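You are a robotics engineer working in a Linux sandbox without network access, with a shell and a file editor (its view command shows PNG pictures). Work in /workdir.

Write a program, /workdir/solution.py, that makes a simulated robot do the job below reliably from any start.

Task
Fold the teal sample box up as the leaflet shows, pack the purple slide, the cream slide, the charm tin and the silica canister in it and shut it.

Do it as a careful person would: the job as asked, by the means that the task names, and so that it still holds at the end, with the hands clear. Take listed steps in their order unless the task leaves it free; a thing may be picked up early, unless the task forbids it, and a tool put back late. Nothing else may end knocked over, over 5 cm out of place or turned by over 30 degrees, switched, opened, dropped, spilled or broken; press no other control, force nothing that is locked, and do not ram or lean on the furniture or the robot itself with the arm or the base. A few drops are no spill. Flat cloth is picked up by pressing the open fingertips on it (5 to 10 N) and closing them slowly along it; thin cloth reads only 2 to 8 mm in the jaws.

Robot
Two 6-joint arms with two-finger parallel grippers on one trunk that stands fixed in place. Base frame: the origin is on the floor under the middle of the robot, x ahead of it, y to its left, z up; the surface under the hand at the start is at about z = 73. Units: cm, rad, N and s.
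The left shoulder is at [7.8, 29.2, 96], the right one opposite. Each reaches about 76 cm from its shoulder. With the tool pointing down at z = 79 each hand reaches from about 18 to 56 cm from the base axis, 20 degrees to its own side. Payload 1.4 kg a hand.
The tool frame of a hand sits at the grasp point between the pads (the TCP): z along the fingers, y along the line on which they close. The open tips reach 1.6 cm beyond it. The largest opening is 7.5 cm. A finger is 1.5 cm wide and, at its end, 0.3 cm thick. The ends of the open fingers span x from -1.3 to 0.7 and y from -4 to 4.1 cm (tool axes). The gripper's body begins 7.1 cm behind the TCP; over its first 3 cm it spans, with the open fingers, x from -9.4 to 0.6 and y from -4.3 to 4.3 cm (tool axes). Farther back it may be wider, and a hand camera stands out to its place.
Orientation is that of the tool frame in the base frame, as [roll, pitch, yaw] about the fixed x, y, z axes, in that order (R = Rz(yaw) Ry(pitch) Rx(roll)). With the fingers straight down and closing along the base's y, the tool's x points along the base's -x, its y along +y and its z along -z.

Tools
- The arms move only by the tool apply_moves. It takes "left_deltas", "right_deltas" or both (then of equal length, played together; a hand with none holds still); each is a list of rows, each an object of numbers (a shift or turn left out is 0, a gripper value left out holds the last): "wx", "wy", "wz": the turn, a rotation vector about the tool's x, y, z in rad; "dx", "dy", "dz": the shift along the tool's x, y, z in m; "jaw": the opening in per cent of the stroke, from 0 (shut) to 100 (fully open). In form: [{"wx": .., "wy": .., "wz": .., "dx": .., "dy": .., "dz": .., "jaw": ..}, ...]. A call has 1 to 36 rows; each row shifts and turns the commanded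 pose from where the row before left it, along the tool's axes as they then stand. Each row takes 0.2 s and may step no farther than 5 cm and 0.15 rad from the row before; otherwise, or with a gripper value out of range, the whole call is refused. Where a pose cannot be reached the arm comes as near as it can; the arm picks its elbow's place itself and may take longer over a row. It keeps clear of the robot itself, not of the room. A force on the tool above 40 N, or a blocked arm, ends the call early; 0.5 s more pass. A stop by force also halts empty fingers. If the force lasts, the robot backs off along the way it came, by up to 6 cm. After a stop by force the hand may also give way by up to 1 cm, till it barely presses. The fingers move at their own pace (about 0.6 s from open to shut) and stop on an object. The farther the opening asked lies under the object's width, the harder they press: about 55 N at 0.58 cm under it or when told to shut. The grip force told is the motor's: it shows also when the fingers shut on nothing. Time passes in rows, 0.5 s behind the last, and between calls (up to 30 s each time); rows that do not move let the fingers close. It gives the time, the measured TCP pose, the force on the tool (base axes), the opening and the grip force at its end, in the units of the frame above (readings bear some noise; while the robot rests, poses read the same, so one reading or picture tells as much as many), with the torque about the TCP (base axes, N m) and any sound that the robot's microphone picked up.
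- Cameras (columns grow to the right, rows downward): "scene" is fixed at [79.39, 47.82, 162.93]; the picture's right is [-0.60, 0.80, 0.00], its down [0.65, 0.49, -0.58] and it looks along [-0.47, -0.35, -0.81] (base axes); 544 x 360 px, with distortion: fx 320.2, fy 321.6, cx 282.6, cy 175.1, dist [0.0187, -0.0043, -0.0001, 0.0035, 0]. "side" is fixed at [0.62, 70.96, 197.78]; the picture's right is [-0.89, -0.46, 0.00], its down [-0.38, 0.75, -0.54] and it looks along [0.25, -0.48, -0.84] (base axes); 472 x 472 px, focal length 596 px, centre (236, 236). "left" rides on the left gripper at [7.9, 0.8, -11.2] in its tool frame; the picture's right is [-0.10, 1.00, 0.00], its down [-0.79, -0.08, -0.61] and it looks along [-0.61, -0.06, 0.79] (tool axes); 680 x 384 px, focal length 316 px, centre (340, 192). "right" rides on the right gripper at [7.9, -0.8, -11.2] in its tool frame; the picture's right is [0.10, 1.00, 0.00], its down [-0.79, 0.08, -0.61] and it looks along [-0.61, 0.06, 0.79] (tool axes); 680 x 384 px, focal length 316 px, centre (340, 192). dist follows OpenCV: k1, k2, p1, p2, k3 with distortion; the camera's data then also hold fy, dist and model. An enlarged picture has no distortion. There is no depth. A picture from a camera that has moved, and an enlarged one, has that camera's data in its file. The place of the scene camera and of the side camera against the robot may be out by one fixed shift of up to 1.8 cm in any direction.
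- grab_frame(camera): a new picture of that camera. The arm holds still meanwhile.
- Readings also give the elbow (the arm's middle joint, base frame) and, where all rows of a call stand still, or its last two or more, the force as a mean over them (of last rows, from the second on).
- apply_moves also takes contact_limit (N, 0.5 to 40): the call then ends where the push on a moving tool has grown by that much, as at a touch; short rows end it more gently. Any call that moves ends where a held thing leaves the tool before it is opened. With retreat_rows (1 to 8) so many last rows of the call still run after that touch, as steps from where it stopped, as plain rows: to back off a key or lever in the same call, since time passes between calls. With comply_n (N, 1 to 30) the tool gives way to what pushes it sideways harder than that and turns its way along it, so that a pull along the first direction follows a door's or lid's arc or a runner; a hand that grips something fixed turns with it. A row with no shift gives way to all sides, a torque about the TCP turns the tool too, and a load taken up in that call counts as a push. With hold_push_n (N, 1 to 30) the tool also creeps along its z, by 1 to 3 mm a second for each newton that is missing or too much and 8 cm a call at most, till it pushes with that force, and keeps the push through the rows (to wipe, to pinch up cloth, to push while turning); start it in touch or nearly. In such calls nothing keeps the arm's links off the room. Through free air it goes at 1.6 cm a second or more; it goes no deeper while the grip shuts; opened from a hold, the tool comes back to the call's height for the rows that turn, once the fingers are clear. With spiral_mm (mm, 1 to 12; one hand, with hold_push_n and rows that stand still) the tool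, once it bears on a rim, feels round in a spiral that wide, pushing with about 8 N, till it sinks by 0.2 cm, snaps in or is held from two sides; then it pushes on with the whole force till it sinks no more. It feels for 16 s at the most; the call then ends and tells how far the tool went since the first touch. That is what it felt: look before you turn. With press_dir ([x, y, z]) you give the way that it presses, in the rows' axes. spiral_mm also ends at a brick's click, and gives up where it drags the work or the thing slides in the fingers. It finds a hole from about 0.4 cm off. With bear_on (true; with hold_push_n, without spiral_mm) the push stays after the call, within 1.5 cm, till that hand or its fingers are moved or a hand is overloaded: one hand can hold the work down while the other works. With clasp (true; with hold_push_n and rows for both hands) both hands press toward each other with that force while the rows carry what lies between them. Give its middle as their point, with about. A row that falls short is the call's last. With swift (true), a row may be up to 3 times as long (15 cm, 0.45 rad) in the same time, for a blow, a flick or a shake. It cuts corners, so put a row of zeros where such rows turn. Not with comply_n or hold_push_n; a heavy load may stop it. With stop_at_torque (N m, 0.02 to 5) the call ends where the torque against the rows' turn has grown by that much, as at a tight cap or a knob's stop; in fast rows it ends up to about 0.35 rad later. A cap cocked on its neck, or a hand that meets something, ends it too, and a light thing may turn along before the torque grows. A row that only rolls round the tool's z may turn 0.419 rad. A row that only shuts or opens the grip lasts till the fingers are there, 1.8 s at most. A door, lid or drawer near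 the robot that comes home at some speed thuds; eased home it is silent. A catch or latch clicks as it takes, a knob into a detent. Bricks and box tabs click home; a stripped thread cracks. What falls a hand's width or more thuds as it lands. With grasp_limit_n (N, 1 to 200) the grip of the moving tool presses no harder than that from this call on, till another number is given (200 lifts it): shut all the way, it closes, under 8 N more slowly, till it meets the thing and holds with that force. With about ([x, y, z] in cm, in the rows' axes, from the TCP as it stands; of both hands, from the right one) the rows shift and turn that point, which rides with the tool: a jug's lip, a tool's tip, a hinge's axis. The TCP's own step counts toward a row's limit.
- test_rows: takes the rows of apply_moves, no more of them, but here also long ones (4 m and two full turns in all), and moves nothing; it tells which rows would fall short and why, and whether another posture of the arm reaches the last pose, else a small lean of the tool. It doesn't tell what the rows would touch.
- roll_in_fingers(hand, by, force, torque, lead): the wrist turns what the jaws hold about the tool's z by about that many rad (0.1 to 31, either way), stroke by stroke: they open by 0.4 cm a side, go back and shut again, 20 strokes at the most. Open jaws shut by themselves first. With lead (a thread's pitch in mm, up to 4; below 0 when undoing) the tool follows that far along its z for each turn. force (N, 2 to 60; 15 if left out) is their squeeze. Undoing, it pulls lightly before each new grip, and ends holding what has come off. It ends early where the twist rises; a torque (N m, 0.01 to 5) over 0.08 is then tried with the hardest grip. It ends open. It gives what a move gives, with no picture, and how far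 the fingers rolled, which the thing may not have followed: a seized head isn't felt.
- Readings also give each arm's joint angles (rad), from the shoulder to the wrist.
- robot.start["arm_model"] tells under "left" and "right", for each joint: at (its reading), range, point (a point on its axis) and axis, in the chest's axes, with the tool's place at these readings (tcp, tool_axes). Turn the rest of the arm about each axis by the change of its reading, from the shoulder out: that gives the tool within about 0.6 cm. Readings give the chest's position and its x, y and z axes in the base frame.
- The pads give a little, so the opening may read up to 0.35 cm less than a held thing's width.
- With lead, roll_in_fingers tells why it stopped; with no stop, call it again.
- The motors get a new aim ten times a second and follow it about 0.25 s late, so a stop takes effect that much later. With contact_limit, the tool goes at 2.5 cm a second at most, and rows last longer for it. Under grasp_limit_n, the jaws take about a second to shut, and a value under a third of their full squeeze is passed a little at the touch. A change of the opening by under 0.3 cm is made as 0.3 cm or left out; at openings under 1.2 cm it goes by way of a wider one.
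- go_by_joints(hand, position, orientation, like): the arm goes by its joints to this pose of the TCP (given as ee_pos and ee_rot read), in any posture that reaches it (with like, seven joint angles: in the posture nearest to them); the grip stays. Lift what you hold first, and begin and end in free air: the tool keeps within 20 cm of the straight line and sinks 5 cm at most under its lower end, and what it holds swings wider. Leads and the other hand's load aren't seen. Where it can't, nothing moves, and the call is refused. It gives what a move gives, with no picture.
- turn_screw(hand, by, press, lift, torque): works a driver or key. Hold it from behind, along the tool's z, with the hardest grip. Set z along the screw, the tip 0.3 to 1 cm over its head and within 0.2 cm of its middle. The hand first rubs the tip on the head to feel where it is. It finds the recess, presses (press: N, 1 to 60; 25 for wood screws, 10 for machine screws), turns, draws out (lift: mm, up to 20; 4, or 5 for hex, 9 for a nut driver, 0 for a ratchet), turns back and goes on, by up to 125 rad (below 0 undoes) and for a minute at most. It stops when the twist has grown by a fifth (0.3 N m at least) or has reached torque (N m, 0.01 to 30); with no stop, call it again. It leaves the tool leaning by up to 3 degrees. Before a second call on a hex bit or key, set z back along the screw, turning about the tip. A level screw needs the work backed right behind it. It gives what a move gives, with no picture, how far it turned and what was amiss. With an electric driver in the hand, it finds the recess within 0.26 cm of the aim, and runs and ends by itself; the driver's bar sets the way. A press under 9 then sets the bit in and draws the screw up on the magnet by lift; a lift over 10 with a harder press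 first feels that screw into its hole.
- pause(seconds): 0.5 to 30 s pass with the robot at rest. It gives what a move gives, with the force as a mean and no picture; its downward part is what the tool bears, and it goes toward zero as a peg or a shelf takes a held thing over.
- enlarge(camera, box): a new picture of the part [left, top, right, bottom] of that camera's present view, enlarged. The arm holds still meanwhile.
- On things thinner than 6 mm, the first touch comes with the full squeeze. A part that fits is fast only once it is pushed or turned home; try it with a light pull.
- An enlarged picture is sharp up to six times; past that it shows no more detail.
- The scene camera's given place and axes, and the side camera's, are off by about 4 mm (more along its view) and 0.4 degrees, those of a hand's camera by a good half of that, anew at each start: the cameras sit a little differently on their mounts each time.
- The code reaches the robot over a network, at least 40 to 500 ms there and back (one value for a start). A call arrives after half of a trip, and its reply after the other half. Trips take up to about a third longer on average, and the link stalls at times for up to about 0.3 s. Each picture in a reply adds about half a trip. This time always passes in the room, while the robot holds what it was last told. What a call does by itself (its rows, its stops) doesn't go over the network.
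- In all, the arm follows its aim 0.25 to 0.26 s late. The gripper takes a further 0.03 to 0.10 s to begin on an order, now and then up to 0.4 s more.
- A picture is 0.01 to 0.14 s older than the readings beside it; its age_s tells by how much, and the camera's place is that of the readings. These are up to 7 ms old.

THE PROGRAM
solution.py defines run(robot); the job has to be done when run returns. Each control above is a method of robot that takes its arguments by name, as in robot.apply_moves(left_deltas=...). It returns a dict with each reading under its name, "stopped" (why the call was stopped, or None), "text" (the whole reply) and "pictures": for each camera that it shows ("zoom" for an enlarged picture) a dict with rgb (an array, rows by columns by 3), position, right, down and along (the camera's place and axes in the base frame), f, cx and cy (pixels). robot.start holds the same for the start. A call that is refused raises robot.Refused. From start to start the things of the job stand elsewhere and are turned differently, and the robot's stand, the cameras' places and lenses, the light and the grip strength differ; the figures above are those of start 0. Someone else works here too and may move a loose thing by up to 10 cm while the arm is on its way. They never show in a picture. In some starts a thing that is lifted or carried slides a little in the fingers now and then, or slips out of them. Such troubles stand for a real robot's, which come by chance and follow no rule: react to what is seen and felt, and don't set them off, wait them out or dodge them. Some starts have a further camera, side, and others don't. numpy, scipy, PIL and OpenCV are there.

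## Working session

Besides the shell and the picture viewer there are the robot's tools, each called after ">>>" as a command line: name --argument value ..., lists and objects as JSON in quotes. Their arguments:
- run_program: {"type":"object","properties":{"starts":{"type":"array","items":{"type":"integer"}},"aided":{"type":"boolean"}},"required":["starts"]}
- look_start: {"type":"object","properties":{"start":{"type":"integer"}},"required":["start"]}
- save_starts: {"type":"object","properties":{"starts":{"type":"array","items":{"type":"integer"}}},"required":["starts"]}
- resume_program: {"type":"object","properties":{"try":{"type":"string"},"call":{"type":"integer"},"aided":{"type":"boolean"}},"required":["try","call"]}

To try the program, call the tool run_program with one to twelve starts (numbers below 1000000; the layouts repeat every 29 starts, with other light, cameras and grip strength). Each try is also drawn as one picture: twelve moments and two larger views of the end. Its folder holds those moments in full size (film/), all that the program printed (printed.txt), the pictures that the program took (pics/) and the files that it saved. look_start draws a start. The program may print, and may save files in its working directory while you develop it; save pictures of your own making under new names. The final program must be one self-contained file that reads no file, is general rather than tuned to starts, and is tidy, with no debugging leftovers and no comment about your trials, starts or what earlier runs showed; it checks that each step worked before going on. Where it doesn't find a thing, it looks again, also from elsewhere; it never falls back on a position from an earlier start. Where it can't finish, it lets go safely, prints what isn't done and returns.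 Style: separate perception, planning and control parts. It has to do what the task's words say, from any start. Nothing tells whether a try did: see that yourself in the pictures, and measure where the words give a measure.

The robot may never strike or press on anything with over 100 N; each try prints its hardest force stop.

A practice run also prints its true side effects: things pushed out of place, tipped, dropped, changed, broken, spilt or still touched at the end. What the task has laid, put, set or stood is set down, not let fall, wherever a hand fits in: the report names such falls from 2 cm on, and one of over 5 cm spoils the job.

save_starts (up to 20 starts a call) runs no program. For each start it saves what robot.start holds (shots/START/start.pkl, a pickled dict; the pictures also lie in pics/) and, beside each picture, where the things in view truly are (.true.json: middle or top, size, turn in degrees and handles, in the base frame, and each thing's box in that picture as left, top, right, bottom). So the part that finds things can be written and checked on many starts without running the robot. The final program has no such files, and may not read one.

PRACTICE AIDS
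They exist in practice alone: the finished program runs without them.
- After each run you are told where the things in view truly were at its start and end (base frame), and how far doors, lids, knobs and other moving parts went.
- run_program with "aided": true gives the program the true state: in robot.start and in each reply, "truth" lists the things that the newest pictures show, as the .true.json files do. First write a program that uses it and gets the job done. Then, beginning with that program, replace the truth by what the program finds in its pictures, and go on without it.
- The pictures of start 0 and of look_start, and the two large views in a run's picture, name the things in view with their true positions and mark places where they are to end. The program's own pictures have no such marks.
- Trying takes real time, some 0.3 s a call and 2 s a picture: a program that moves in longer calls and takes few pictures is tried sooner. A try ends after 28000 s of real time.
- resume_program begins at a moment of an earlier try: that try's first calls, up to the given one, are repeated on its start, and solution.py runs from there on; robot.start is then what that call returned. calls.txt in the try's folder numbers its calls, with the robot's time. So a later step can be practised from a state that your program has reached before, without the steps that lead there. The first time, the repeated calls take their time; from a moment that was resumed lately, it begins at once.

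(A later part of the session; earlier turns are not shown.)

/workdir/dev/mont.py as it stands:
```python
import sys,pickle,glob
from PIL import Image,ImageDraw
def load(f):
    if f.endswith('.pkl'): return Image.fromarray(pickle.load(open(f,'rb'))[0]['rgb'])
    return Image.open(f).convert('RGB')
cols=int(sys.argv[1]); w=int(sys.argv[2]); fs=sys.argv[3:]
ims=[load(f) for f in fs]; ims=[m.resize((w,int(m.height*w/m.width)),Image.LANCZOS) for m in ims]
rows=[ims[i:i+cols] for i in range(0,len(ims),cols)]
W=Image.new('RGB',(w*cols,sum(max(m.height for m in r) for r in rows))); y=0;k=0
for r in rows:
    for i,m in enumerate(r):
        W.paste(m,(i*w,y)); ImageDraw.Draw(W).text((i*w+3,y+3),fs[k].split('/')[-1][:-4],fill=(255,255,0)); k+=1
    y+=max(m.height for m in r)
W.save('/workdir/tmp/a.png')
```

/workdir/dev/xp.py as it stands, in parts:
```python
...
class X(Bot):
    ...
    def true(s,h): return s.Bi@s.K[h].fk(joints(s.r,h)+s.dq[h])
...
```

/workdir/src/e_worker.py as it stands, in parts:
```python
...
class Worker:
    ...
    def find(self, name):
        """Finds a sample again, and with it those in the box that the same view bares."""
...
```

View /workdir/tmp/a.png

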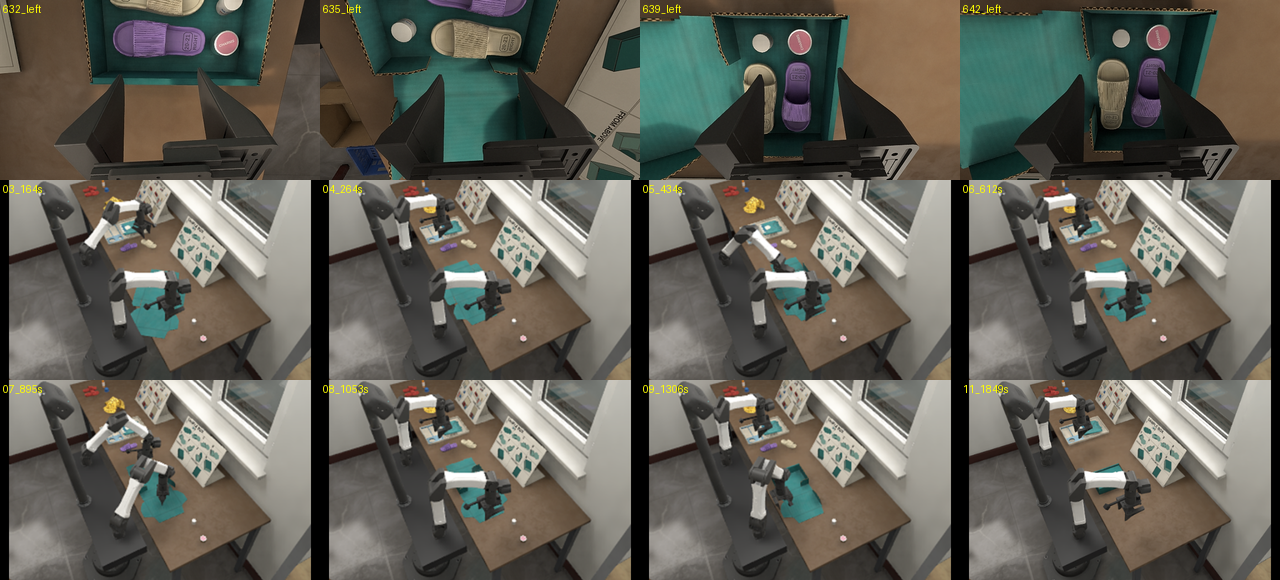

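>>> run_program --starts '[1160,1161,1165,1166,1169,1172,1173,1176,1177]' --aided false

```text
start 1160: the program ran to its end; ended at 1966 s after 606 calls; force stops 0; side effects: none; picture: runs/143_start1160/film.png
truly, at the start (base frame, cm): teal sample box middle [37.0, 2.1, 73.1], turned 170.0 degrees; purple slide middle [32.5, 32.4, 75.2], turned -51.0 degrees; teal sample box inside top [37.0, 1.9, 73.3], turned 170.0 degrees; cream slide middle [54.7, 38.5, 75.2], turned -23.0 degrees; charm tin middle [28.6, -46.8, 74.1], turned -79.0 degrees; silica canister middle [32.4, -40.9, 74.5], turned -26.0 degrees; teal sample box lid middle [33.5, -18.3, 73.1], turned to -0.0 degrees (shut 90.0, open 0.0); teal sample box wall top middle [39.3, 15.8, 73.1], turned to -0.0 degrees (shut 90.0, open 0.0); teal sample box inner wall middle [39.9, 19.0, 73.1], turned to -0.0 degrees (shut 90.0, open 0.0); teal sample box front wall middle [38.8, 12.6, 73.1], turned to -0.0 degrees (shut 90.0, open 0.0); teal sample box lid flap middle [31.9, -27.8, 73.1], turned to -0.0 degrees (shut 90.0, open 0.0); teal sample box right front ear middle [25.3, 14.5, 73.1], turned to -0.0 degrees (shut 90.0, open 0.0); teal sample box left lid wing middle [45.7, -20.8, 73.1], turned to 0.0 degrees (shut 90.0, open 0.0); teal sample box back wall middle [35.2, -8.4, 73.1], turned to -0.0 degrees (shut 90.0, open 0.0); teal sample box right lid wing middle [21.2, -16.6, 73.1], turned to 0.0 degrees (shut 90.0, open 0.0); teal sample box right side middle [23.6, 4.4, 73.1], turned to 0.0 degrees (shut 90.0, open 0.0)
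truly, at the end (base frame, cm): teal sample box middle [41.8, 8.0, 73.1], turned -178.0 degrees; purple slide middle [43.9, 9.9, 75.5], turned -90.0 degrees; cream slide middle [44.4, 3.8, 75.5], turned -89.0 degrees; charm tin middle [34.1, 9.7, 74.4], turned -32.0 degrees; silica canister middle [34.2, 4.5, 74.8], turned -25.0 degrees; teal sample box wall top middle [41.6, 15.3, 79.1], turned to 86.5 degrees (shut 90.0, open 0.0); teal sample box right front ear middle [33.8, 15.1, 76.1], turned to 89.6 degrees (shut 90.0, open 0.0); teal sample box front wall middle [41.5, 15.6, 76.1], turned to 89.5 degrees (shut 90.0, open 0.0); teal sample box inner wall middle [41.6, 14.9, 76.2], turned to 92.8 degrees (shut 90.0, open 0.0); teal sample box lid flap middle [41.6, 14.5, 75.9], turned to 85.2 degrees (shut 90.0, open 0.0); gift tray middle [40.2, 60.5, 74.1], turned -91.0 degrees; teal sample box right side middle [31.1, 7.6, 76.1], turned to 89.7 degrees (shut 90.0, open 0.0); teal sample box left front ear middle [49.2, 15.6, 76.1], turned to 89.6 degrees (shut 90.0, open 0.0); teal sample box right lid wing middle [31.8, 7.2, 76.5], turned to 95.8 degrees (shut 90.0, open 0.0); teal sample box lid middle [41.8, 7.3, 78.7], turned to 94.6 degrees (shut 90.0, open 0.0); folded teal t-shirt middle [46.4, 60.2, 74.4], turned -92.0 degrees
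truly, parts that move: teal sample box lid turns from 90 (shut) to 0 (open) degrees: -0 at the start, -0.7 to 94.6 on the way, 94.6 at the end; teal sample box wall top turns from 90 (shut) to 0 (open) degrees: -0 at the start, -0.1 to 98.3 on the way, 86.5 at the end; teal sample box inner wall turns from 90 (shut) to 0 (open) degrees: -0 at the start, -0.1 to 109.7 on the way, 92.8 at the end; teal sample box front wall turns from 90 (shut) to 0 (open) degrees: -0 at the start, -0.2 to 90.7 on the way, 89.5 at the end; teal sample box lid flap turns from 90 (shut) to 0 (open) degrees: -0 at the start, -0 to 102.6 on the way, 85.2 at the end; teal sample box right front ear turns from 90 (shut) to 0 (open) degrees: -0 at the start, -12.2 to 172 on the way, 89.6 at the end; teal sample box left lid wing turns from 90 (shut) to 0 (open) degrees: 0 at the start, 0 to 172 on the way, 96 at the end; teal sample box back wall turns from 90 (shut) to 0 (open) degrees: -0 at the start, -0.6 to 90.5 on the way, 88 at the end
The box is folded, packed and shut.

start 1161: the program ran to its end; ended at 1837 s after 630 calls; force stops 0; side effects: none; picture: runs/143_start1161/film.png
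truly, at the start (base frame, cm): teal sample box middle [41.2, 4.8, 73.1], turned 161.0 degrees; purple slide middle [39.0, 35.6, 75.2], turned -84.0 degrees; teal sample box inside top [41.1, 4.6, 73.3], turned 161.0 degrees; cream slide middle [63.1, 36.7, 75.2], turned -53.0 degrees; charm tin middle [31.9, -32.4, 74.1], turned 32.0 degrees; silica canister middle [56.2, -42.4, 74.5], turned -149.0 degrees; teal sample box right lid wing middle [22.5, -11.0, 73.1], turned to 0.0 degrees (shut 90.0, open 0.0); teal sample box right side middle [28.3, 9.3, 73.1], turned to 0.0 degrees (shut 90.0, open 0.0); teal sample box right back ear middle [24.9, -0.4, 73.1], turned to 0.0 degrees (shut 90.0, open 0.0); teal sample box right front ear middle [31.7, 18.9, 73.1], turned to -0.0 degrees (shut 90.0, open 0.0); teal sample box lid middle [34.3, -14.8, 73.1], turned to -0.0 degrees (shut 90.0, open 0.0); teal sample box back wall middle [37.7, -5.3, 73.1], turned to -0.0 degrees (shut 90.0, open 0.0); teal sample box lid flap middle [31.1, -23.9, 73.1], turned to -0.0 degrees (shut 90.0, open 0.0); teal sample box front wall middle [44.7, 14.8, 73.1], turned to -0.0 degrees (shut 90.0, open 0.0); teal sample box wall top middle [45.8, 17.9, 73.1], turned to -0.0 degrees (shut 90.0, open 0.0); teal sample box left lid wing middle [45.9, -19.3, 73.1], turned to 0.0 degrees (shut 90.0, open 0.0)
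truly, at the end (base frame, cm): teal sample box middle [41.5, 4.8, 73.1], turned 178.0 degrees; teal sample box inside top [41.4, 4.7, 73.3], turned 178.0 degrees; cream slide middle [43.8, 1.0, 75.5], turned -93.0 degrees; charm tin middle [34.3, 6.8, 74.4], turned 19.0 degrees; silica canister middle [33.5, 1.6, 74.8], turned -29.0 degrees; teal sample box wall top middle [41.7, 12.2, 79.1], turned to 82.7 degrees (shut 90.0, open 0.0); teal sample box right front ear middle [33.9, 12.4, 76.1], turned to 89.6 degrees (shut 90.0, open 0.0); teal sample box front wall middle [41.7, 12.5, 76.1], turned to 89.6 degrees (shut 90.0, open 0.0); teal sample box inner wall middle [41.7, 11.8, 76.2], turned to 96.8 degrees (shut 90.0, open 0.0); teal sample box lid flap middle [41.6, 11.4, 76.0], turned to 85.5 degrees (shut 90.0, open 0.0); teal sample box left front ear middle [49.4, 12.0, 76.1], turned to 89.6 degrees (shut 90.0, open 0.0); teal sample box right side middle [30.8, 5.2, 76.1], turned to 89.6 degrees (shut 90.0, open 0.0); teal sample box right lid wing middle [31.4, 4.7, 76.5], turned to 93.0 degrees (shut 90.0, open 0.0); teal sample box lid middle [41.4, 4.1, 78.8], turned to 94.1 degrees (shut 90.0, open 0.0); gift tray middle [45.0, 65.0, 74.1], turned -90.0 degrees; teal sample box right back ear middle [33.5, -2.3, 76.1], turned to 89.7 degrees (shut 90.0, open 0.0)
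truly, parts that move: teal sample box right lid wing turns from 90 (shut) to 0 (open) degrees: 0 at the start, 0 to 172 on the way, 93 at the end; teal sample box right side turns from 90 (shut) to 0 (open) degrees: 0 at the start, 0 to 143.9 on the way, 89.6 at the end; teal sample box right back ear turns from 90 (shut) to 0 (open) degrees: 0 at the start, -23.9 to 172 on the way, 89.7 at the end; teal sample box right front ear turns from 90 (shut) to 0 (open) degrees: -0 at the start, -23.7 to 172 on the way, 89.6 at the end; teal sample box lid turns from 90 (shut) to 0 (open) degrees: -0 at the start, -0.8 to 94.1 on the way, 94.1 at the end; teal sample box back wall turns from 90 (shut) to 0 (open) degrees: -0 at the start, -1.4 to 90.4 on the way, 88 at the end; teal sample box lid flap turns from 90 (shut) to 0 (open) degrees: -0 at the start, -0 to 100.1 on the way, 85.5 at the end; teal sample box front wall turns from 90 (shut) to 0 (open) degrees: -0 at the start, -0.3 to 90.6 on the way, 89.6 at the end
The box is folded, packed and shut.

start 1165: the program ran to its end; ended at 1870 s after 594 calls; force stops 0; side effects: none; picture: runs/143_start1165/film.png
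truly, at the start (base frame, cm): teal sample box middle [44.2, -2.7, 73.1], turned 166.0 degrees; purple slide middle [29.7, 23.4, 75.2], turned -172.0 degrees; teal sample box inside top [44.1, -2.9, 73.3], turned 166.0 degrees; cream slide middle [51.4, 31.9, 75.2], turned -149.0 degrees; charm tin middle [53.8, -52.2, 74.1], turned -57.0 degrees; silica canister middle [41.6, -44.8, 74.5], turned 54.0 degrees; teal sample box right front ear middle [33.4, 10.5, 73.1], turned to -0.0 degrees (shut 90.0, open 0.0); teal sample box right side middle [30.9, 0.5, 73.1], turned to 0.0 degrees (shut 90.0, open 0.0); teal sample box front wall middle [46.7, 7.6, 73.1], turned to -0.0 degrees (shut 90.0, open 0.0); teal sample box wall top middle [47.5, 10.8, 73.1], turned to -0.0 degrees (shut 90.0, open 0.0); teal sample box inner wall middle [48.2, 14.0, 73.1], turned to -0.0 degrees (shut 90.0, open 0.0); teal sample box right lid wing middle [27.1, -20.2, 73.1], turned to 0.0 degrees (shut 90.0, open 0.0); teal sample box right back ear middle [28.5, -9.5, 73.1], turned to 0.0 degrees (shut 90.0, open 0.0); teal sample box lid middle [39.3, -22.8, 73.1], turned to -0.0 degrees (shut 90.0, open 0.0); teal sample box back wall middle [41.7, -13.0, 73.1], turned to -0.0 degrees (shut 90.0, open 0.0); teal sample box lid flap middle [37.0, -32.2, 73.1], turned to -0.0 degrees (shut 90.0, open 0.0)
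truly, at the end (base frame, cm): teal sample box middle [42.5, 8.0, 73.1], turned -180.0 degrees; purple slide middle [44.8, 10.8, 75.5], turned -93.0 degrees; teal sample box inside top [42.5, 7.8, 73.3], turned -180.0 degrees; cream slide middle [44.6, 4.2, 75.5], turned -91.0 degrees; silica canister middle [35.2, 5.0, 74.8], turned 24.0 degrees; teal sample box wall top middle [42.4, 15.3, 79.1], turned to 83.1 degrees (shut 90.0, open 0.0); teal sample box right front ear middle [34.7, 15.3, 76.1], turned to 89.6 degrees (shut 90.0, open 0.0); teal sample box front wall middle [42.4, 15.7, 76.1], turned to 89.6 degrees (shut 90.0, open 0.0); teal sample box inner wall middle [42.4, 15.0, 76.2], turned to 96.2 degrees (shut 90.0, open 0.0); gift tray middle [45.0, 55.0, 74.1], turned -90.0 degrees; teal sample box lid flap middle [42.4, 14.5, 75.9], turned to 85.2 degrees (shut 90.0, open 0.0); teal sample box right side middle [31.8, 7.9, 76.1], turned to 89.7 degrees (shut 90.0, open 0.0); teal sample box right lid wing middle [32.5, 7.5, 76.5], turned to 94.7 degrees (shut 90.0, open 0.0); teal sample box left front ear middle [50.1, 15.4, 76.1], turned to 89.6 degrees (shut 90.0, open 0.0); teal sample box lid middle [42.5, 7.3, 78.7], turned to 94.6 degrees (shut 90.0, open 0.0); folded teal t-shirt middle [51.3, 54.9, 74.4], turned -91.0 degrees
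truly, parts that move: teal sample box right front ear turns from 90 (shut) to 0 (open) degrees: -0 at the start, -12.1 to 172 on the way, 89.6 at the end; teal sample box right side turns from 90 (shut) to 0 (open) degrees: 0 at the start, 0 to 138.7 on the way, 89.7 at the end; teal sample box front wall turns from 90 (shut) to 0 (open) degrees: -0 at the start, -0.2 to 90.6 on the way, 89.6 at the end; teal sample box wall top turns from 90 (shut) to 0 (open) degrees: -0 at the start, -0.6 to 83.1 on the way, 83.1 at the end; teal sample box inner wall turns from 90 (shut) to 0 (open) degrees: -0 at the start, -0 to 109.7 on the way, 96.2 at the end; teal sample box right lid wing turns from 90 (shut) to 0 (open) degrees: 0 at the start, 0 to 172 on the way, 94.7 at the end; teal sample box right back ear turns from 90 (shut) to 0 (open) degrees: 0 at the start, -12.2 to 172 on the way, 89.8 at the end; teal sample box lid turns from 90 (shut) to 0 (open) degrees: -0 at the start, -0.9 to 94.6 on the way, 94.6 at the end
The box is folded, packed and shut.

start 1166: the program ran to its end; ended at 1700 s after 603 calls; force stops 0; side effects: none; picture: runs/143_start1166/film.png
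truly, at the start (base frame, cm): teal sample box middle [47.1, 8.1, 73.1], turned -162.0 degrees; purple slide middle [39.3, 40.2, 75.2], turned 136.0 degrees; teal sample box inside top [47.1, 7.9, 73.3], turned -162.0 degrees; cream slide middle [63.0, 40.5, 75.2], turned -146.0 degrees; charm tin middle [47.8, -36.2, 74.1], turned 135.0 degrees; silica canister middle [34.5, -18.7, 74.5], turned 144.0 degrees; teal sample box right front ear middle [30.9, 13.6, 73.1], turned to -0.0 degrees (shut 90.0, open 0.0); teal sample box right back ear middle [37.3, -5.9, 73.1], turned to 0.0 degrees (shut 90.0, open 0.0); teal sample box inner wall middle [41.7, 24.4, 73.1], turned to -0.0 degrees (shut 90.0, open 0.0); teal sample box wall top middle [42.7, 21.3, 73.1], turned to -0.0 degrees (shut 90.0, open 0.0); teal sample box front wall middle [43.8, 18.2, 73.1], turned to -0.0 degrees (shut 90.0, open 0.0); teal sample box right side middle [34.1, 3.9, 73.1], turned to 0.0 degrees (shut 90.0, open 0.0); teal sample box right lid wing middle [41.8, -15.8, 73.1], turned to 0.0 degrees (shut 90.0, open 0.0); teal sample box back wall middle [50.3, -2.0, 73.1], turned to -0.0 degrees (shut 90.0, open 0.0); teal sample box lid middle [53.5, -11.6, 73.1], turned to -0.0 degrees (shut 90.0, open 0.0); teal sample box left front ear middle [56.8, 22.1, 73.1], turned to -0.0 degrees (shut 90.0, open 0.0)
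truly, at the end (base frame, cm): teal sample box middle [43.3, 7.0, 73.1], turned -178.0 degrees; purple slide middle [45.9, 9.7, 75.5], turned 87.0 degrees; teal sample box inside top [43.3, 6.8, 73.3], turned -178.0 degrees; cream slide middle [45.9, 3.5, 75.5], turned 89.0 degrees; charm tin middle [35.9, 8.7, 74.4], turned 77.0 degrees; silica canister middle [36.1, 3.9, 74.8], turned 42.0 degrees; teal sample box wall top middle [43.0, 14.3, 79.1], turned to 89.2 degrees (shut 90.0, open 0.0); teal sample box right front ear middle [35.3, 14.1, 76.1], turned to 89.6 degrees (shut 90.0, open 0.0); teal sample box front wall middle [43.0, 14.7, 76.1], turned to 89.5 degrees (shut 90.0, open 0.0); teal sample box inner wall middle [43.1, 13.9, 76.2], turned to 90.1 degrees (shut 90.0, open 0.0); teal sample box lid flap middle [43.1, 13.5, 75.9], turned to 85.2 degrees (shut 90.0, open 0.0); teal sample box right side middle [32.6, 6.7, 76.1], turned to 89.9 degrees (shut 90.0, open 0.0); teal sample box left front ear middle [50.7, 14.5, 76.1], turned to 89.6 degrees (shut 90.0, open 0.0); teal sample box right lid wing middle [33.2, 6.2, 76.5], turned to 92.8 degrees (shut 90.0, open 0.0); teal sample box lid middle [43.3, 6.3, 78.7], turned to 94.6 degrees (shut 90.0, open 0.0); teal sample box right back ear middle [35.8, -0.6, 76.1], turned to 89.5 degrees (shut 90.0, open 0.0)
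truly, parts that move: teal sample box right front ear turns from 90 (shut) to 0 (open) degrees: -0 at the start, -21.3 to 172 on the way, 89.6 at the end; teal sample box right back ear turns from 90 (shut) to 0 (open) degrees: 0 at the start, -21.4 to 172 on the way, 89.5 at the end; teal sample box inner wall turns from 90 (shut) to 0 (open) degrees: -0 at the start, -0 to 101.2 on the way, 90.1 at the end; teal sample box wall top turns from 90 (shut) to 0 (open) degrees: -0 at the start, -0.1 to 94.7 on the way, 89.2 at the end; teal sample box front wall turns from 90 (shut) to 0 (open) degrees: -0 at the start, -0.2 to 90.6 on the way, 89.5 at the end; teal sample box right side turns from 90 (shut) to 0 (open) degrees: 0 at the start, 0 to 142.3 on the way, 89.9 at the end; teal sample box right lid wing turns from 90 (shut) to 0 (open) degrees: 0 at the start, 0 to 172 on the way, 92.8 at the end; teal sample box back wall turns from 90 (shut) to 0 (open) degrees: -0 at the start, -0.7 to 90.4 on the way, 88 at the end
The box is folded, packed and shut.

start 1169: the program ran to its end; ended at 1894 s after 590 calls; force stops 0; side effects: none; picture: runs/143_start1169/film.png
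truly, at the start (base frame, cm): teal sample box middle [50.0, 12.5, 73.1], turned 172.0 degrees; purple slide middle [37.5, 38.5, 75.2], turned -16.0 degrees; teal sample box inside top [50.0, 12.3, 73.3], turned 172.0 degrees; cream slide middle [55.8, 45.3, 75.2], turned -7.0 degrees; charm tin middle [53.7, -26.6, 74.1], turned 125.0 degrees; silica canister middle [32.2, -26.6, 74.5], turned 161.0 degrees; teal sample box right side middle [36.5, 14.3, 73.1], turned to 0.0 degrees (shut 90.0, open 0.0); teal sample box right front ear middle [37.9, 24.5, 73.1], turned to -0.0 degrees (shut 90.0, open 0.0); teal sample box right lid wing middle [34.8, -6.7, 73.1], turned to 0.0 degrees (shut 90.0, open 0.0); teal sample box right back ear middle [35.1, 4.2, 73.1], turned to 0.0 degrees (shut 90.0, open 0.0); teal sample box front wall middle [51.4, 23.0, 73.1], turned to -0.0 degrees (shut 90.0, open 0.0); teal sample box wall top middle [51.9, 26.2, 73.1], turned to -0.0 degrees (shut 90.0, open 0.0); teal sample box inner wall middle [52.3, 29.4, 73.1], turned to -0.0 degrees (shut 90.0, open 0.0); teal sample box back wall middle [48.5, 1.9, 73.1], turned to -0.0 degrees (shut 90.0, open 0.0); teal sample box lid middle [47.1, -8.1, 73.1], turned to -0.0 degrees (shut 90.0, open 0.0); teal sample box lid flap middle [45.8, -17.6, 73.1], turned to -0.0 degrees (shut 90.0, open 0.0)
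truly, at the end (base frame, cm): teal sample box middle [42.9, 7.3, 73.1], turned 179.0 degrees; purple slide middle [45.0, 9.4, 75.5], turned -90.0 degrees; teal sample box inside top [42.9, 7.1, 73.3], turned 179.0 degrees; cream slide middle [45.3, 3.1, 75.5], turned -90.0 degrees; charm tin middle [35.2, 9.3, 74.4], turned 5.0 degrees; silica canister middle [35.5, 4.5, 74.8], turned -51.0 degrees; teal sample box right front ear middle [35.2, 14.8, 76.1], turned to 89.6 degrees (shut 90.0, open 0.0); teal sample box wall top middle [43.0, 14.7, 79.1], turned to 86.3 degrees (shut 90.0, open 0.0); teal sample box front wall middle [43.0, 15.0, 76.1], turned to 89.5 degrees (shut 90.0, open 0.0); teal sample box inner wall middle [43.0, 14.3, 76.2], turned to 93.0 degrees (shut 90.0, open 0.0); teal sample box lid flap middle [43.0, 13.8, 75.9], turned to 85.2 degrees (shut 90.0, open 0.0); teal sample box right side middle [32.2, 7.4, 76.1], turned to 89.7 degrees (shut 90.0, open 0.0); teal sample box right lid wing middle [32.9, 7.0, 76.5], turned to 94.7 degrees (shut 90.0, open 0.0); teal sample box left front ear middle [50.7, 14.6, 76.1], turned to 89.6 degrees (shut 90.0, open 0.0); teal sample box lid middle [42.9, 6.6, 78.7], turned to 94.6 degrees (shut 90.0, open 0.0); teal sample box right back ear middle [35.1, 0.1, 76.1], turned to 89.5 degrees (shut 90.0, open 0.0)
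truly, parts that move: teal sample box right side turns from 90 (shut) to 0 (open) degrees: 0 at the start, 0 to 147.6 on the way, 89.7 at the end; teal sample box right front ear turns from 90 (shut) to 0 (open) degrees: -0 at the start, -34.6 to 172 on the way, 89.6 at the end; teal sample box right lid wing turns from 90 (shut) to 0 (open) degrees: 0 at the start, 0 to 172 on the way, 94.7 at the end; teal sample box right back ear turns from 90 (shut) to 0 (open) degrees: 0 at the start, -35.1 to 172 on the way, 89.5 at the end; teal sample box front wall turns from 90 (shut) to 0 (open) degrees: -0 at the start, -0.2 to 90.6 on the way, 89.5 at the end; teal sample box wall top turns from 90 (shut) to 0 (open) degrees: -0 at the start, -0.1 to 93.4 on the way, 86.3 at the end; teal sample box inner wall turns from 90 (shut) to 0 (open) degrees: -0 at the start, -0 to 107.1 on the way, 93 at the end; teal sample box back wall turns from 90 (shut) to 0 (open) degrees: -0 at the start, -0.3 to 90.5 on the way, 88 at the end
The box is folded, packed and shut.

start 1172: the program ran to its end; ended at 1780 s after 638 calls; force stops 0; side effects: none; picture: runs/143_start1172/film.png
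truly, at the start (base frame, cm): teal sample box middle [43.2, -16.0, 73.1], turned -164.0 degrees; purple slide middle [48.9, 25.5, 75.2], turned -54.0 degrees; teal sample box inside top [43.2, -16.2, 73.3], turned -164.0 degrees; cream slide middle [63.0, 19.7, 75.2], turned -8.0 degrees; charm tin middle [52.6, -53.0, 74.1], turned -174.0 degrees; silica canister middle [32.2, -40.3, 74.5], turned -109.0 degrees; gift tray middle [50.0, 55.0, 74.1], turned -90.0 degrees; folded teal t-shirt middle [56.3, 54.9, 74.4], turned -91.0 degrees; teal sample box right lid wing middle [37.0, -39.7, 73.1], turned to 0.0 degrees (shut 90.0, open 0.0); teal sample box lid flap middle [51.5, -45.2, 73.1], turned to -0.0 degrees (shut 90.0, open 0.0); teal sample box right back ear middle [32.9, -29.6, 73.1], turned to 0.0 degrees (shut 90.0, open 0.0); teal sample box lid middle [48.9, -35.9, 73.1], turned to -0.0 degrees (shut 90.0, open 0.0); teal sample box back wall middle [46.1, -26.2, 73.1], turned to -0.0 degrees (shut 90.0, open 0.0)
truly, at the end (base frame, cm): teal sample box middle [42.9, 7.1, 73.1], turned 179.0 degrees; purple slide middle [44.6, 9.1, 75.5], turned -94.0 degrees; teal sample box inside top [42.9, 7.0, 73.3], turned 179.0 degrees; cream slide middle [45.3, 2.7, 75.5], turned 87.0 degrees; charm tin middle [35.6, 9.3, 74.4], turned 67.0 degrees; silica canister middle [35.8, 4.4, 74.8], turned 26.0 degrees; teal sample box right front ear middle [35.3, 14.6, 76.1], turned to 89.6 degrees (shut 90.0, open 0.0); teal sample box wall top middle [43.0, 14.5, 79.1], turned to 85.2 degrees (shut 90.0, open 0.0); teal sample box front wall middle [43.0, 14.8, 76.1], turned to 89.5 degrees (shut 90.0, open 0.0); teal sample box inner wall middle [43.0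, 14.1, 76.2], turned to 94.0 degrees (shut 90.0, open 0.0); teal sample box lid flap middle [43.0, 13.7, 76.0], turned to 85.6 degrees (shut 90.0, open 0.0); gift tray middle [50.0, 55.0, 74.1], turned -90.0 degrees; teal sample box right side middle [32.3, 7.3, 76.1], turned to 89.6 degrees (shut 90.0, open 0.0); teal sample box right lid wing middle [32.9, 6.8, 76.5], turned to 93.3 degrees (shut 90.0, open 0.0); teal sample box left front ear middle [50.7, 14.4, 76.1], turned to 89.6 degrees (shut 90.0, open 0.0); teal sample box lid middle [42.9, 6.4, 78.8], turned to 94.2 degrees (shut 90.0, open 0.0)
truly, parts that move: teal sample box right lid wing turns from 90 (shut) to 0 (open) degrees: 0 at the start, 0 to 172 on the way, 93.3 at the end; teal sample box lid flap turns from 90 (shut) to 0 (open) degrees: -0 at the start, -0 to 102.4 on the way, 85.6 at the end; teal sample box right back ear turns from 90 (shut) to 0 (open) degrees: 0 at the start, -28.6 to 172 on the way, 89.5 at the end; teal sample box lid turns from 90 (shut) to 0 (open) degrees: -0 at the start, -0.7 to 94.2 on the way, 94.2 at the end; teal sample box back wall turns from 90 (shut) to 0 (open) degrees: -0 at the start, -0.4 to 90.4 on the way, 88 at the end; teal sample box right side turns from 90 (shut) to 0 (open) degrees: 0 at the start, 0 to 146.2 on the way, 89.6 at the end; teal sample box right front ear turns from 90 (shut) to 0 (open) degrees: -0 at the start, -28.1 to 172 on the way, 89.6 at the end; teal sample box left lid wing turns from 90 (shut) to 0 (open) degrees: 0 at the start, 0 to 172 on the way, 93.6 at the end
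The box is folded, packed and shut.

start 1173: the program ran to its end; ended at 2037 s after 666 calls; force stops 1, the hardest at 40 N; side effects: none; picture: runs/143_start1173/film.png
truly, at the start (base frame, cm): teal sample box middle [43.2, 0.3, 73.1], turned 146.0 degrees; purple slide middle [29.5, 48.9, 75.2], turned 136.0 degrees; teal sample box inside top [43.1, 0.1, 73.3], turned 146.0 degrees; cream slide middle [51.0, 32.0, 75.2], turned -83.0 degrees; charm tin middle [55.8, -22.0, 74.1], turned -85.0 degrees; silica canister middle [42.2, -39.8, 74.5], turned 38.0 degrees; teal sample box right front ear middle [37.7, 16.4, 73.1], turned to -0.0 degrees (shut 90.0, open 0.0); teal sample box right side middle [31.9, 7.9, 73.1], turned to 0.0 degrees (shut 90.0, open 0.0); teal sample box wall top middle [51.0, 11.8, 73.1], turned to -0.0 degrees (shut 90.0, open 0.0); teal sample box inner wall middle [52.8, 14.5, 73.1], turned to -0.0 degrees (shut 90.0, open 0.0); teal sample box front wall middle [49.2, 9.1, 73.1], turned to -0.0 degrees (shut 90.0, open 0.0); teal sample box right back ear middle [26.2, -0.6, 73.1], turned to 0.0 degrees (shut 90.0, open 0.0); teal sample box lid flap middle [26.3, -24.9, 73.1], turned to -0.0 degrees (shut 90.0, open 0.0); teal sample box left front ear middle [60.2, 1.2, 73.1], turned to -0.0 degrees (shut 90.0, open 0.0); teal sample box back wall middle [37.3, -8.5, 73.1], turned to -0.0 degrees (shut 90.0, open 0.0); teal sample box left lid wing middle [41.8, -24.1, 73.1], turned to 0.0 degrees (shut 90.0, open 0.0)
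truly, at the end (base frame, cm): teal sample box middle [40.7, 7.2, 73.1], turned -179.0 degrees; purple slide middle [42.8, 9.5, 75.5], turned 85.0 degrees; teal sample box inside top [40.7, 7.0, 73.3], turned -179.0 degrees; cream slide middle [42.5, 3.2, 75.5], turned -91.0 degrees; silica canister middle [33.4, 4.1, 74.8], turned 143.0 degrees; teal sample box wall top middle [40.6, 14.5, 79.1], turned to 86.3 degrees (shut 90.0, open 0.0); teal sample box right front ear middle [32.9, 14.4, 76.1], turned to 89.6 degrees (shut 90.0, open 0.0); teal sample box front wall middle [40.6, 14.8, 76.1], turned to 89.6 degrees (shut 90.0, open 0.0); teal sample box inner wall middle [40.6, 14.2, 76.2], turned to 94.1 degrees (shut 90.0, open 0.0); teal sample box lid flap middle [40.6, 13.7, 76.0], turned to 84.2 degrees (shut 90.0, open 0.0); teal sample box left front ear middle [48.3, 14.6, 76.1], turned to 89.6 degrees (shut 90.0, open 0.0); teal sample box right side middle [30.0, 7.1, 76.1], turned to 89.7 degrees (shut 90.0, open 0.0); teal sample box right lid wing middle [30.6, 6.6, 76.5], turned to 93.6 degrees (shut 90.0, open 0.0); teal sample box lid middle [40.7, 6.5, 78.8], turned to 94.3 degrees (shut 90.0, open 0.0); teal sample box left lid wing middle [50.8, 6.8, 76.5], turned to 92.7 degrees (shut 90.0, open 0.0); teal sample box left side middle [51.3, 7.3, 76.1], turned to 89.7 degrees (shut 90.0, open 0.0)
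truly, parts that move: teal sample box right front ear turns from 90 (shut) to 0 (open) degrees: -0 at the start, -33.2 to 172 on the way, 89.6 at the end; teal sample box right side turns from 90 (shut) to 0 (open) degrees: 0 at the start, 0 to 146.8 on the way, 89.7 at the end; teal sample box wall top turns from 90 (shut) to 0 (open) degrees: -0 at the start, -0.1 to 96 on the way, 86.3 at the end; teal sample box inner wall turns from 90 (shut) to 0 (open) degrees: -0 at the start, -0 to 107.5 on the way, 94.1 at the end; teal sample box front wall turns from 90 (shut) to 0 (open) degrees: -0 at the start, -1.1 to 90.6 on the way, 89.6 at the end; teal sample box right back ear turns from 90 (shut) to 0 (open) degrees: 0 at the start, -33.6 to 172 on the way, 89.5 at the end; teal sample box lid flap turns from 90 (shut) to 0 (open) degrees: -0 at the start, -0 to 101.6 on the way, 84.2 at the end; teal sample box left front ear turns from 90 (shut) to 0 (open) degrees: -0 at the start, -33.3 to 164.9 on the way, 89.6 at the end
The box is folded, packed and shut.

start 1176: the program ran to its end; ended at 1903 s after 621 calls; force stops 0; side effects: none; picture: runs/143_start1176/film.png
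truly, at the start (base frame, cm): teal sample box middle [42.7, -4.7, 73.1], turned 166.0 degrees; purple slide middle [45.9, 32.1, 75.2], turned -62.0 degrees; teal sample box inside top [42.7, -4.9, 73.3], turned 166.0 degrees; cream slide middle [59.3, 21.6, 75.2], turned -84.0 degrees; charm tin middle [49.6, -43.3, 74.1], turned 24.0 degrees; silica canister middle [36.1, -47.5, 74.5], turned 172.0 degrees; teal sample box right front ear middle [32.0, 8.5, 73.1], turned to -0.0 degrees (shut 90.0, open 0.0); teal sample box right side middle [29.5, -1.4, 73.1], turned to -0.0 degrees (shut 90.0, open 0.0); teal sample box front wall middle [45.3, 5.6, 73.1], turned to -0.0 degrees (shut 90.0, open 0.0); teal sample box wall top middle [46.1, 8.8, 73.1], turned to -0.0 degrees (shut 90.0, open 0.0); teal sample box inner wall middle [46.9, 11.9, 73.1], turned to -0.0 degrees (shut 90.0, open 0.0); teal sample box right back ear middle [27.0, -11.4, 73.1], turned to 0.0 degrees (shut 90.0, open 0.0); teal sample box right lid wing middle [25.5, -22.1, 73.1], turned to 0.0 degrees (shut 90.0, open 0.0); teal sample box back wall middle [40.1, -15.0, 73.1], turned to -0.0 degrees (shut 90.0, open 0.0); teal sample box lid middle [37.6, -24.8, 73.1], turned to -0.0 degrees (shut 90.0, open 0.0); teal sample box lid flap middle [35.3, -34.2, 73.1], turned to -0.0 degrees (shut 90.0, open 0.0)
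truly, at the end (base frame, cm): teal sample box middle [39.9, 9.0, 73.1], turned -176.0 degrees; purple slide middle [42.3, 11.7, 75.5], turned -88.0 degrees; teal sample box inside top [39.9, 8.8, 73.3], turned -176.0 degrees; cream slide middle [42.4, 5.4, 75.5], turned -88.0 degrees; silica canister middle [33.1, 5.9, 74.8], turned -171.0 degrees; teal sample box wall top middle [39.5, 16.3, 79.1], turned to 81.7 degrees (shut 90.0, open 0.0); teal sample box right front ear middle [31.8, 15.8, 76.1], turned to 89.6 degrees (shut 90.0, open 0.0); teal sample box front wall middle [39.5, 16.6, 76.1], turned to 89.6 degrees (shut 90.0, open 0.0); teal sample box inner wall middle [39.5, 15.9, 76.2], turned to 97.5 degrees (shut 90.0, open 0.0); teal sample box lid flap middle [39.5, 15.5, 75.9], turned to 85.2 degrees (shut 90.0, open 0.0); teal sample box left front ear middle [47.2, 16.8, 76.1], turned to 89.6 degrees (shut 90.0, open 0.0); teal sample box lid middle [40.0, 8.3, 78.7], turned to 94.6 degrees (shut 90.0, open 0.0); teal sample box right side middle [29.3, 8.3, 76.1], turned to 89.7 degrees (shut 90.0, open 0.0); teal sample box right lid wing middle [30.0, 7.9, 76.5], turned to 94.4 degrees (shut 90.0, open 0.0); gift tray middle [50.0, 60.0, 74.1], turned -90.0 degrees; teal sample box left lid wing middle [50.0, 9.1, 76.5], turned to 94.6 degrees (shut 90.0, open 0.0)
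truly, parts that move: teal sample box right front ear turns from 90 (shut) to 0 (open) degrees: -0 at the start, -31.4 to 172 on the way, 89.6 at the end; teal sample box right side turns from 90 (shut) to 0 (open) degrees: -0 at the start, -0 to 146.4 on the way, 89.7 at the end; teal sample box front wall turns from 90 (shut) to 0 (open) degrees: -0 at the start, -0.2 to 90.6 on the way, 89.6 at the end; teal sample box wall top turns from 90 (shut) to 0 (open) degrees: -0 at the start, -0.1 to 97.2 on the way, 81.7 at the end; teal sample box inner wall turns from 90 (shut) to 0 (open) degrees: -0 at the start, -0 to 110.3 on the way, 97.5 at the end; teal sample box right back ear turns from 90 (shut) to 0 (open) degrees: 0 at the start, -31.8 to 172 on the way, 89.8 at the end; teal sample box right lid wing turns from 90 (shut) to 0 (open) degrees: 0 at the start, 0 to 172 on the way, 94.4 at the end; teal sample box back wall turns from 90 (shut) to 0 (open) degrees: -0 at the start, -0.1 to 90.4 on the way, 88 at the end
The box is folded, packed and shut.

start 1177: the program ran to its end; ended at 1846 s after 615 calls; force stops 0; side effects: none; picture: runs/143_start1177/film.png
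truly, at the start (base frame, cm): teal sample box middle [45.1, 15.6, 73.1], turned 146.0 degrees; purple slide middle [45.4, 52.1, 75.2], turned -22.0 degrees; teal sample box inside top [45.0, 15.5, 73.3], turned 146.0 degrees; cream slide middle [69.4, 39.1, 75.2], turned 110.0 degrees; charm tin middle [33.9, -21.0, 74.1], turned 167.0 degrees; silica canister middle [51.3, -26.4, 74.5], turned 97.0 degrees; teal sample box right side middle [33.8, 23.3, 73.1], turned to 0.0 degrees (shut 90.0, open 0.0); teal sample box lid flap middle [28.1, -9.5, 73.1], turned to 0.0 degrees (shut 90.0, open 0.0); teal sample box lid middle [33.5, -1.5, 73.1], turned to -0.0 degrees (shut 90.0, open 0.0); teal sample box right lid wing middle [23.0, 5.2, 73.1], turned to 0.0 degrees (shut 90.0, open 0.0); teal sample box right back ear middle [28.1, 14.8, 73.1], turned to 0.0 degrees (shut 90.0, open 0.0); teal sample box right front ear middle [39.6, 31.8, 73.1], turned to -0.0 degrees (shut 90.0, open 0.0); teal sample box back wall middle [39.1, 6.9, 73.1], turned to -0.0 degrees (shut 90.0, open 0.0); teal sample box left lid wing middle [43.6, -8.8, 73.1], turned to 0.0 degrees (shut 90.0, open 0.0); teal sample box front wall middle [51.1, 24.4, 73.1], turned to -0.0 degrees (shut 90.0, open 0.0); teal sample box wall top middle [52.9, 27.2, 73.1], turned to -0.0 degrees (shut 90.0, open 0.0)
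truly, at the end (base frame, cm): teal sample box middle [42.4, 8.8, 73.1], turned 178.0 degrees; purple slide middle [45.2, 10.6, 75.5], turned -94.0 degrees; teal sample box inside top [42.4, 8.6, 73.3], turned 178.0 degrees; cream slide middle [44.3, 4.1, 75.5], turned 89.0 degrees; charm tin middle [35.1, 10.7, 74.4], turned -165.0 degrees; silica canister middle [35.0, 5.8, 74.8], turned 22.0 degrees; teal sample box wall top middle [42.6, 16.1, 79.1], turned to 83.3 degrees (shut 90.0, open 0.0); teal sample box front wall middle [42.6, 16.5, 76.1], turned to 89.6 degrees (shut 90.0, open 0.0); teal sample box inner wall middle [42.6, 15.7, 76.2], turned to 96.0 degrees (shut 90.0, open 0.0); teal sample box lid flap middle [42.6, 15.3, 75.9], turned to 85.2 degrees (shut 90.0, open 0.0); teal sample box right side middle [31.7, 9.2, 76.1], turned to 89.7 degrees (shut 90.0, open 0.0); teal sample box right lid wing middle [32.3, 8.7, 76.5], turned to 93.4 degrees (shut 90.0, open 0.0); teal sample box lid middle [42.3, 8.1, 78.7], turned to 94.6 degrees (shut 90.0, open 0.0); teal sample box left front ear middle [50.3, 15.8, 76.1], turned to 89.6 degrees (shut 90.0, open 0.0); teal sample box right back ear middle [34.4, 1.7, 76.1], turned to 89.8 degrees (shut 90.0, open 0.0); teal sample box left lid wing middle [52.4, 8.0, 76.5], turned to 93.5 degrees (shut 90.0, open 0.0)
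truly, parts that move: teal sample box right side turns from 90 (shut) to 0 (open) degrees: 0 at the start, 0 to 146.6 on the way, 89.7 at the end; teal sample box lid flap turns from 90 (shut) to 0 (open) degrees: 0 at the start, 0 to 104.4 on the way, 85.2 at the end; teal sample box lid turns from 90 (shut) to 0 (open) degrees: -0 at the start, -0.9 to 94.6 on the way, 94.6 at the end; teal sample box right lid wing turns from 90 (shut) to 0 (open) degrees: 0 at the start, 0 to 172 on the way, 93.4 at the end; teal sample box right back ear turns from 90 (shut) to 0 (open) degrees: 0 at the start, -30.9 to 172 on the way, 89.8 at the end; teal sample box right front ear turns from 90 (shut) to 0 (open) degrees: -0 at the start, -30.5 to 172 on the way, 89.6 at the end; teal sample box back wall turns from 90 (shut) to 0 (open) degrees: -0 at the start, -0.1 to 90.4 on the way, 88 at the end; teal sample box left lid wing turns from 90 (shut) to 0 (open) degrees: 0 at the start, 0 to 172 on the way, 93.5 at the end
The box is folded, packed and shut.
```

```bash
cd /workdir
f=""; for s in 1161 1165 1173 1176; do f="$f $(ls runs/143_start$s/pics/*.png | tail -11 | head -4)"; done; python dev/mont.py 4 320 $f; cp tmp/a.png tmp/c.png
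grep -h -o -E '"gift tray".{0,200}' shots/0/pics/*.true.json shots/29/pics/*.true.json start0/pics/*.json 2>/dev/null | head -4
python - <<'E'
import json,glob
for p in glob.glob('shots/0/**/*.true.json',recursive=True)+glob.glob('shots/29/**/*.true.json',recursive=True):
    d=json.load(open(p))
    s=json.dumps(d)
    i=s.find('gift tray')
    print(p, s[i-10:i+160] if i>=0 else '-')
E
```

```text
"gift tray", "centre": [40.0, 60.0, 74.1], "size": [23.0, 34.5, 2.2], "yaw": -90.0, "tilt": 0, "foot_top_z": [73.0, 75.2], "box": [359, 0, 604, 245]}, {"name": "teal sample box lid flap", "centre": [31.9, -27.8,
"gift tray", "centre": [40.0, 60.0, 74.1], "size": [23.0, 34.5, 2.2], "yaw": -90.0, "tilt": 0, "foot_top_z": [73.0, 75.2], "box": [675, 250, 680, 260]}, {"name": "teal sample box lid flap", "centre": [31.9, -27.
"gift tray", "centre": [40.0, 60.0, 74.1], "size": [23.0, 34.5, 2.2], "yaw": -90.0, "tilt": 0, "foot_top_z": [73.0, 75.2], "box": [176, 51, 282, 88]}, {"name": "teal sample box lid flap", "centre": [31.9, -27.8,
"gift tray", "centre": [40.0, 60.0, 74.1], "size": [23.0, 34.5, 2.2], "yaw": -90.0, "tilt": 0, "foot_top_z": [73.0, 75.2], "box": [303, 107, 427, 171]}, {"name": "teal sample box lid flap", "centre": [31.9, -27.
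shots/0/pics/000_side.true.json -
shots/0/pics/000_scene.true.json -
shots/0/pics/000_right.true.json -
shots/0/pics/000_left.true.json -
shots/29/pics/000_side.true.json {"name": "gift tray", "centre": [40.0, 60.0, 74.1], "size": [23.0, 34.5, 2.2], "yaw": -90.0, "tilt": 0, "foot_top_z": [73.0, 75.2], "box": [303, 107, 427, 171]}, {"name":
shots/29/pics/000_scene.true.json {"name": "gift tray", "centre": [40.0, 60.0, 74.1], "size": [23.0, 34.5, 2.2], "yaw": -90.0, "tilt": 0, "foot_top_z": [73.0, 75.2], "box": [176, 51, 282, 88]}, {"name": "
shots/29/pics/000_right.true.json {"name": "gift tray", "centre": [40.0, 60.0, 74.1], "size": [23.0, 34.5, 2.2], "yaw": -90.0, "tilt": 0, "foot_top_z": [73.0, 75.2], "box": [675, 250, 680, 260]}, {"name":
shots/29/pics/000_left.true.json {"name": "gift tray", "centre": [40.0, 60.0, 74.1], "size": [23.0, 34.5, 2.2], "yaw": -90.0, "tilt": 0, "foot_top_z": [73.0, 75.2], "box": [359, 0, 604, 245]}, {"name": "
```

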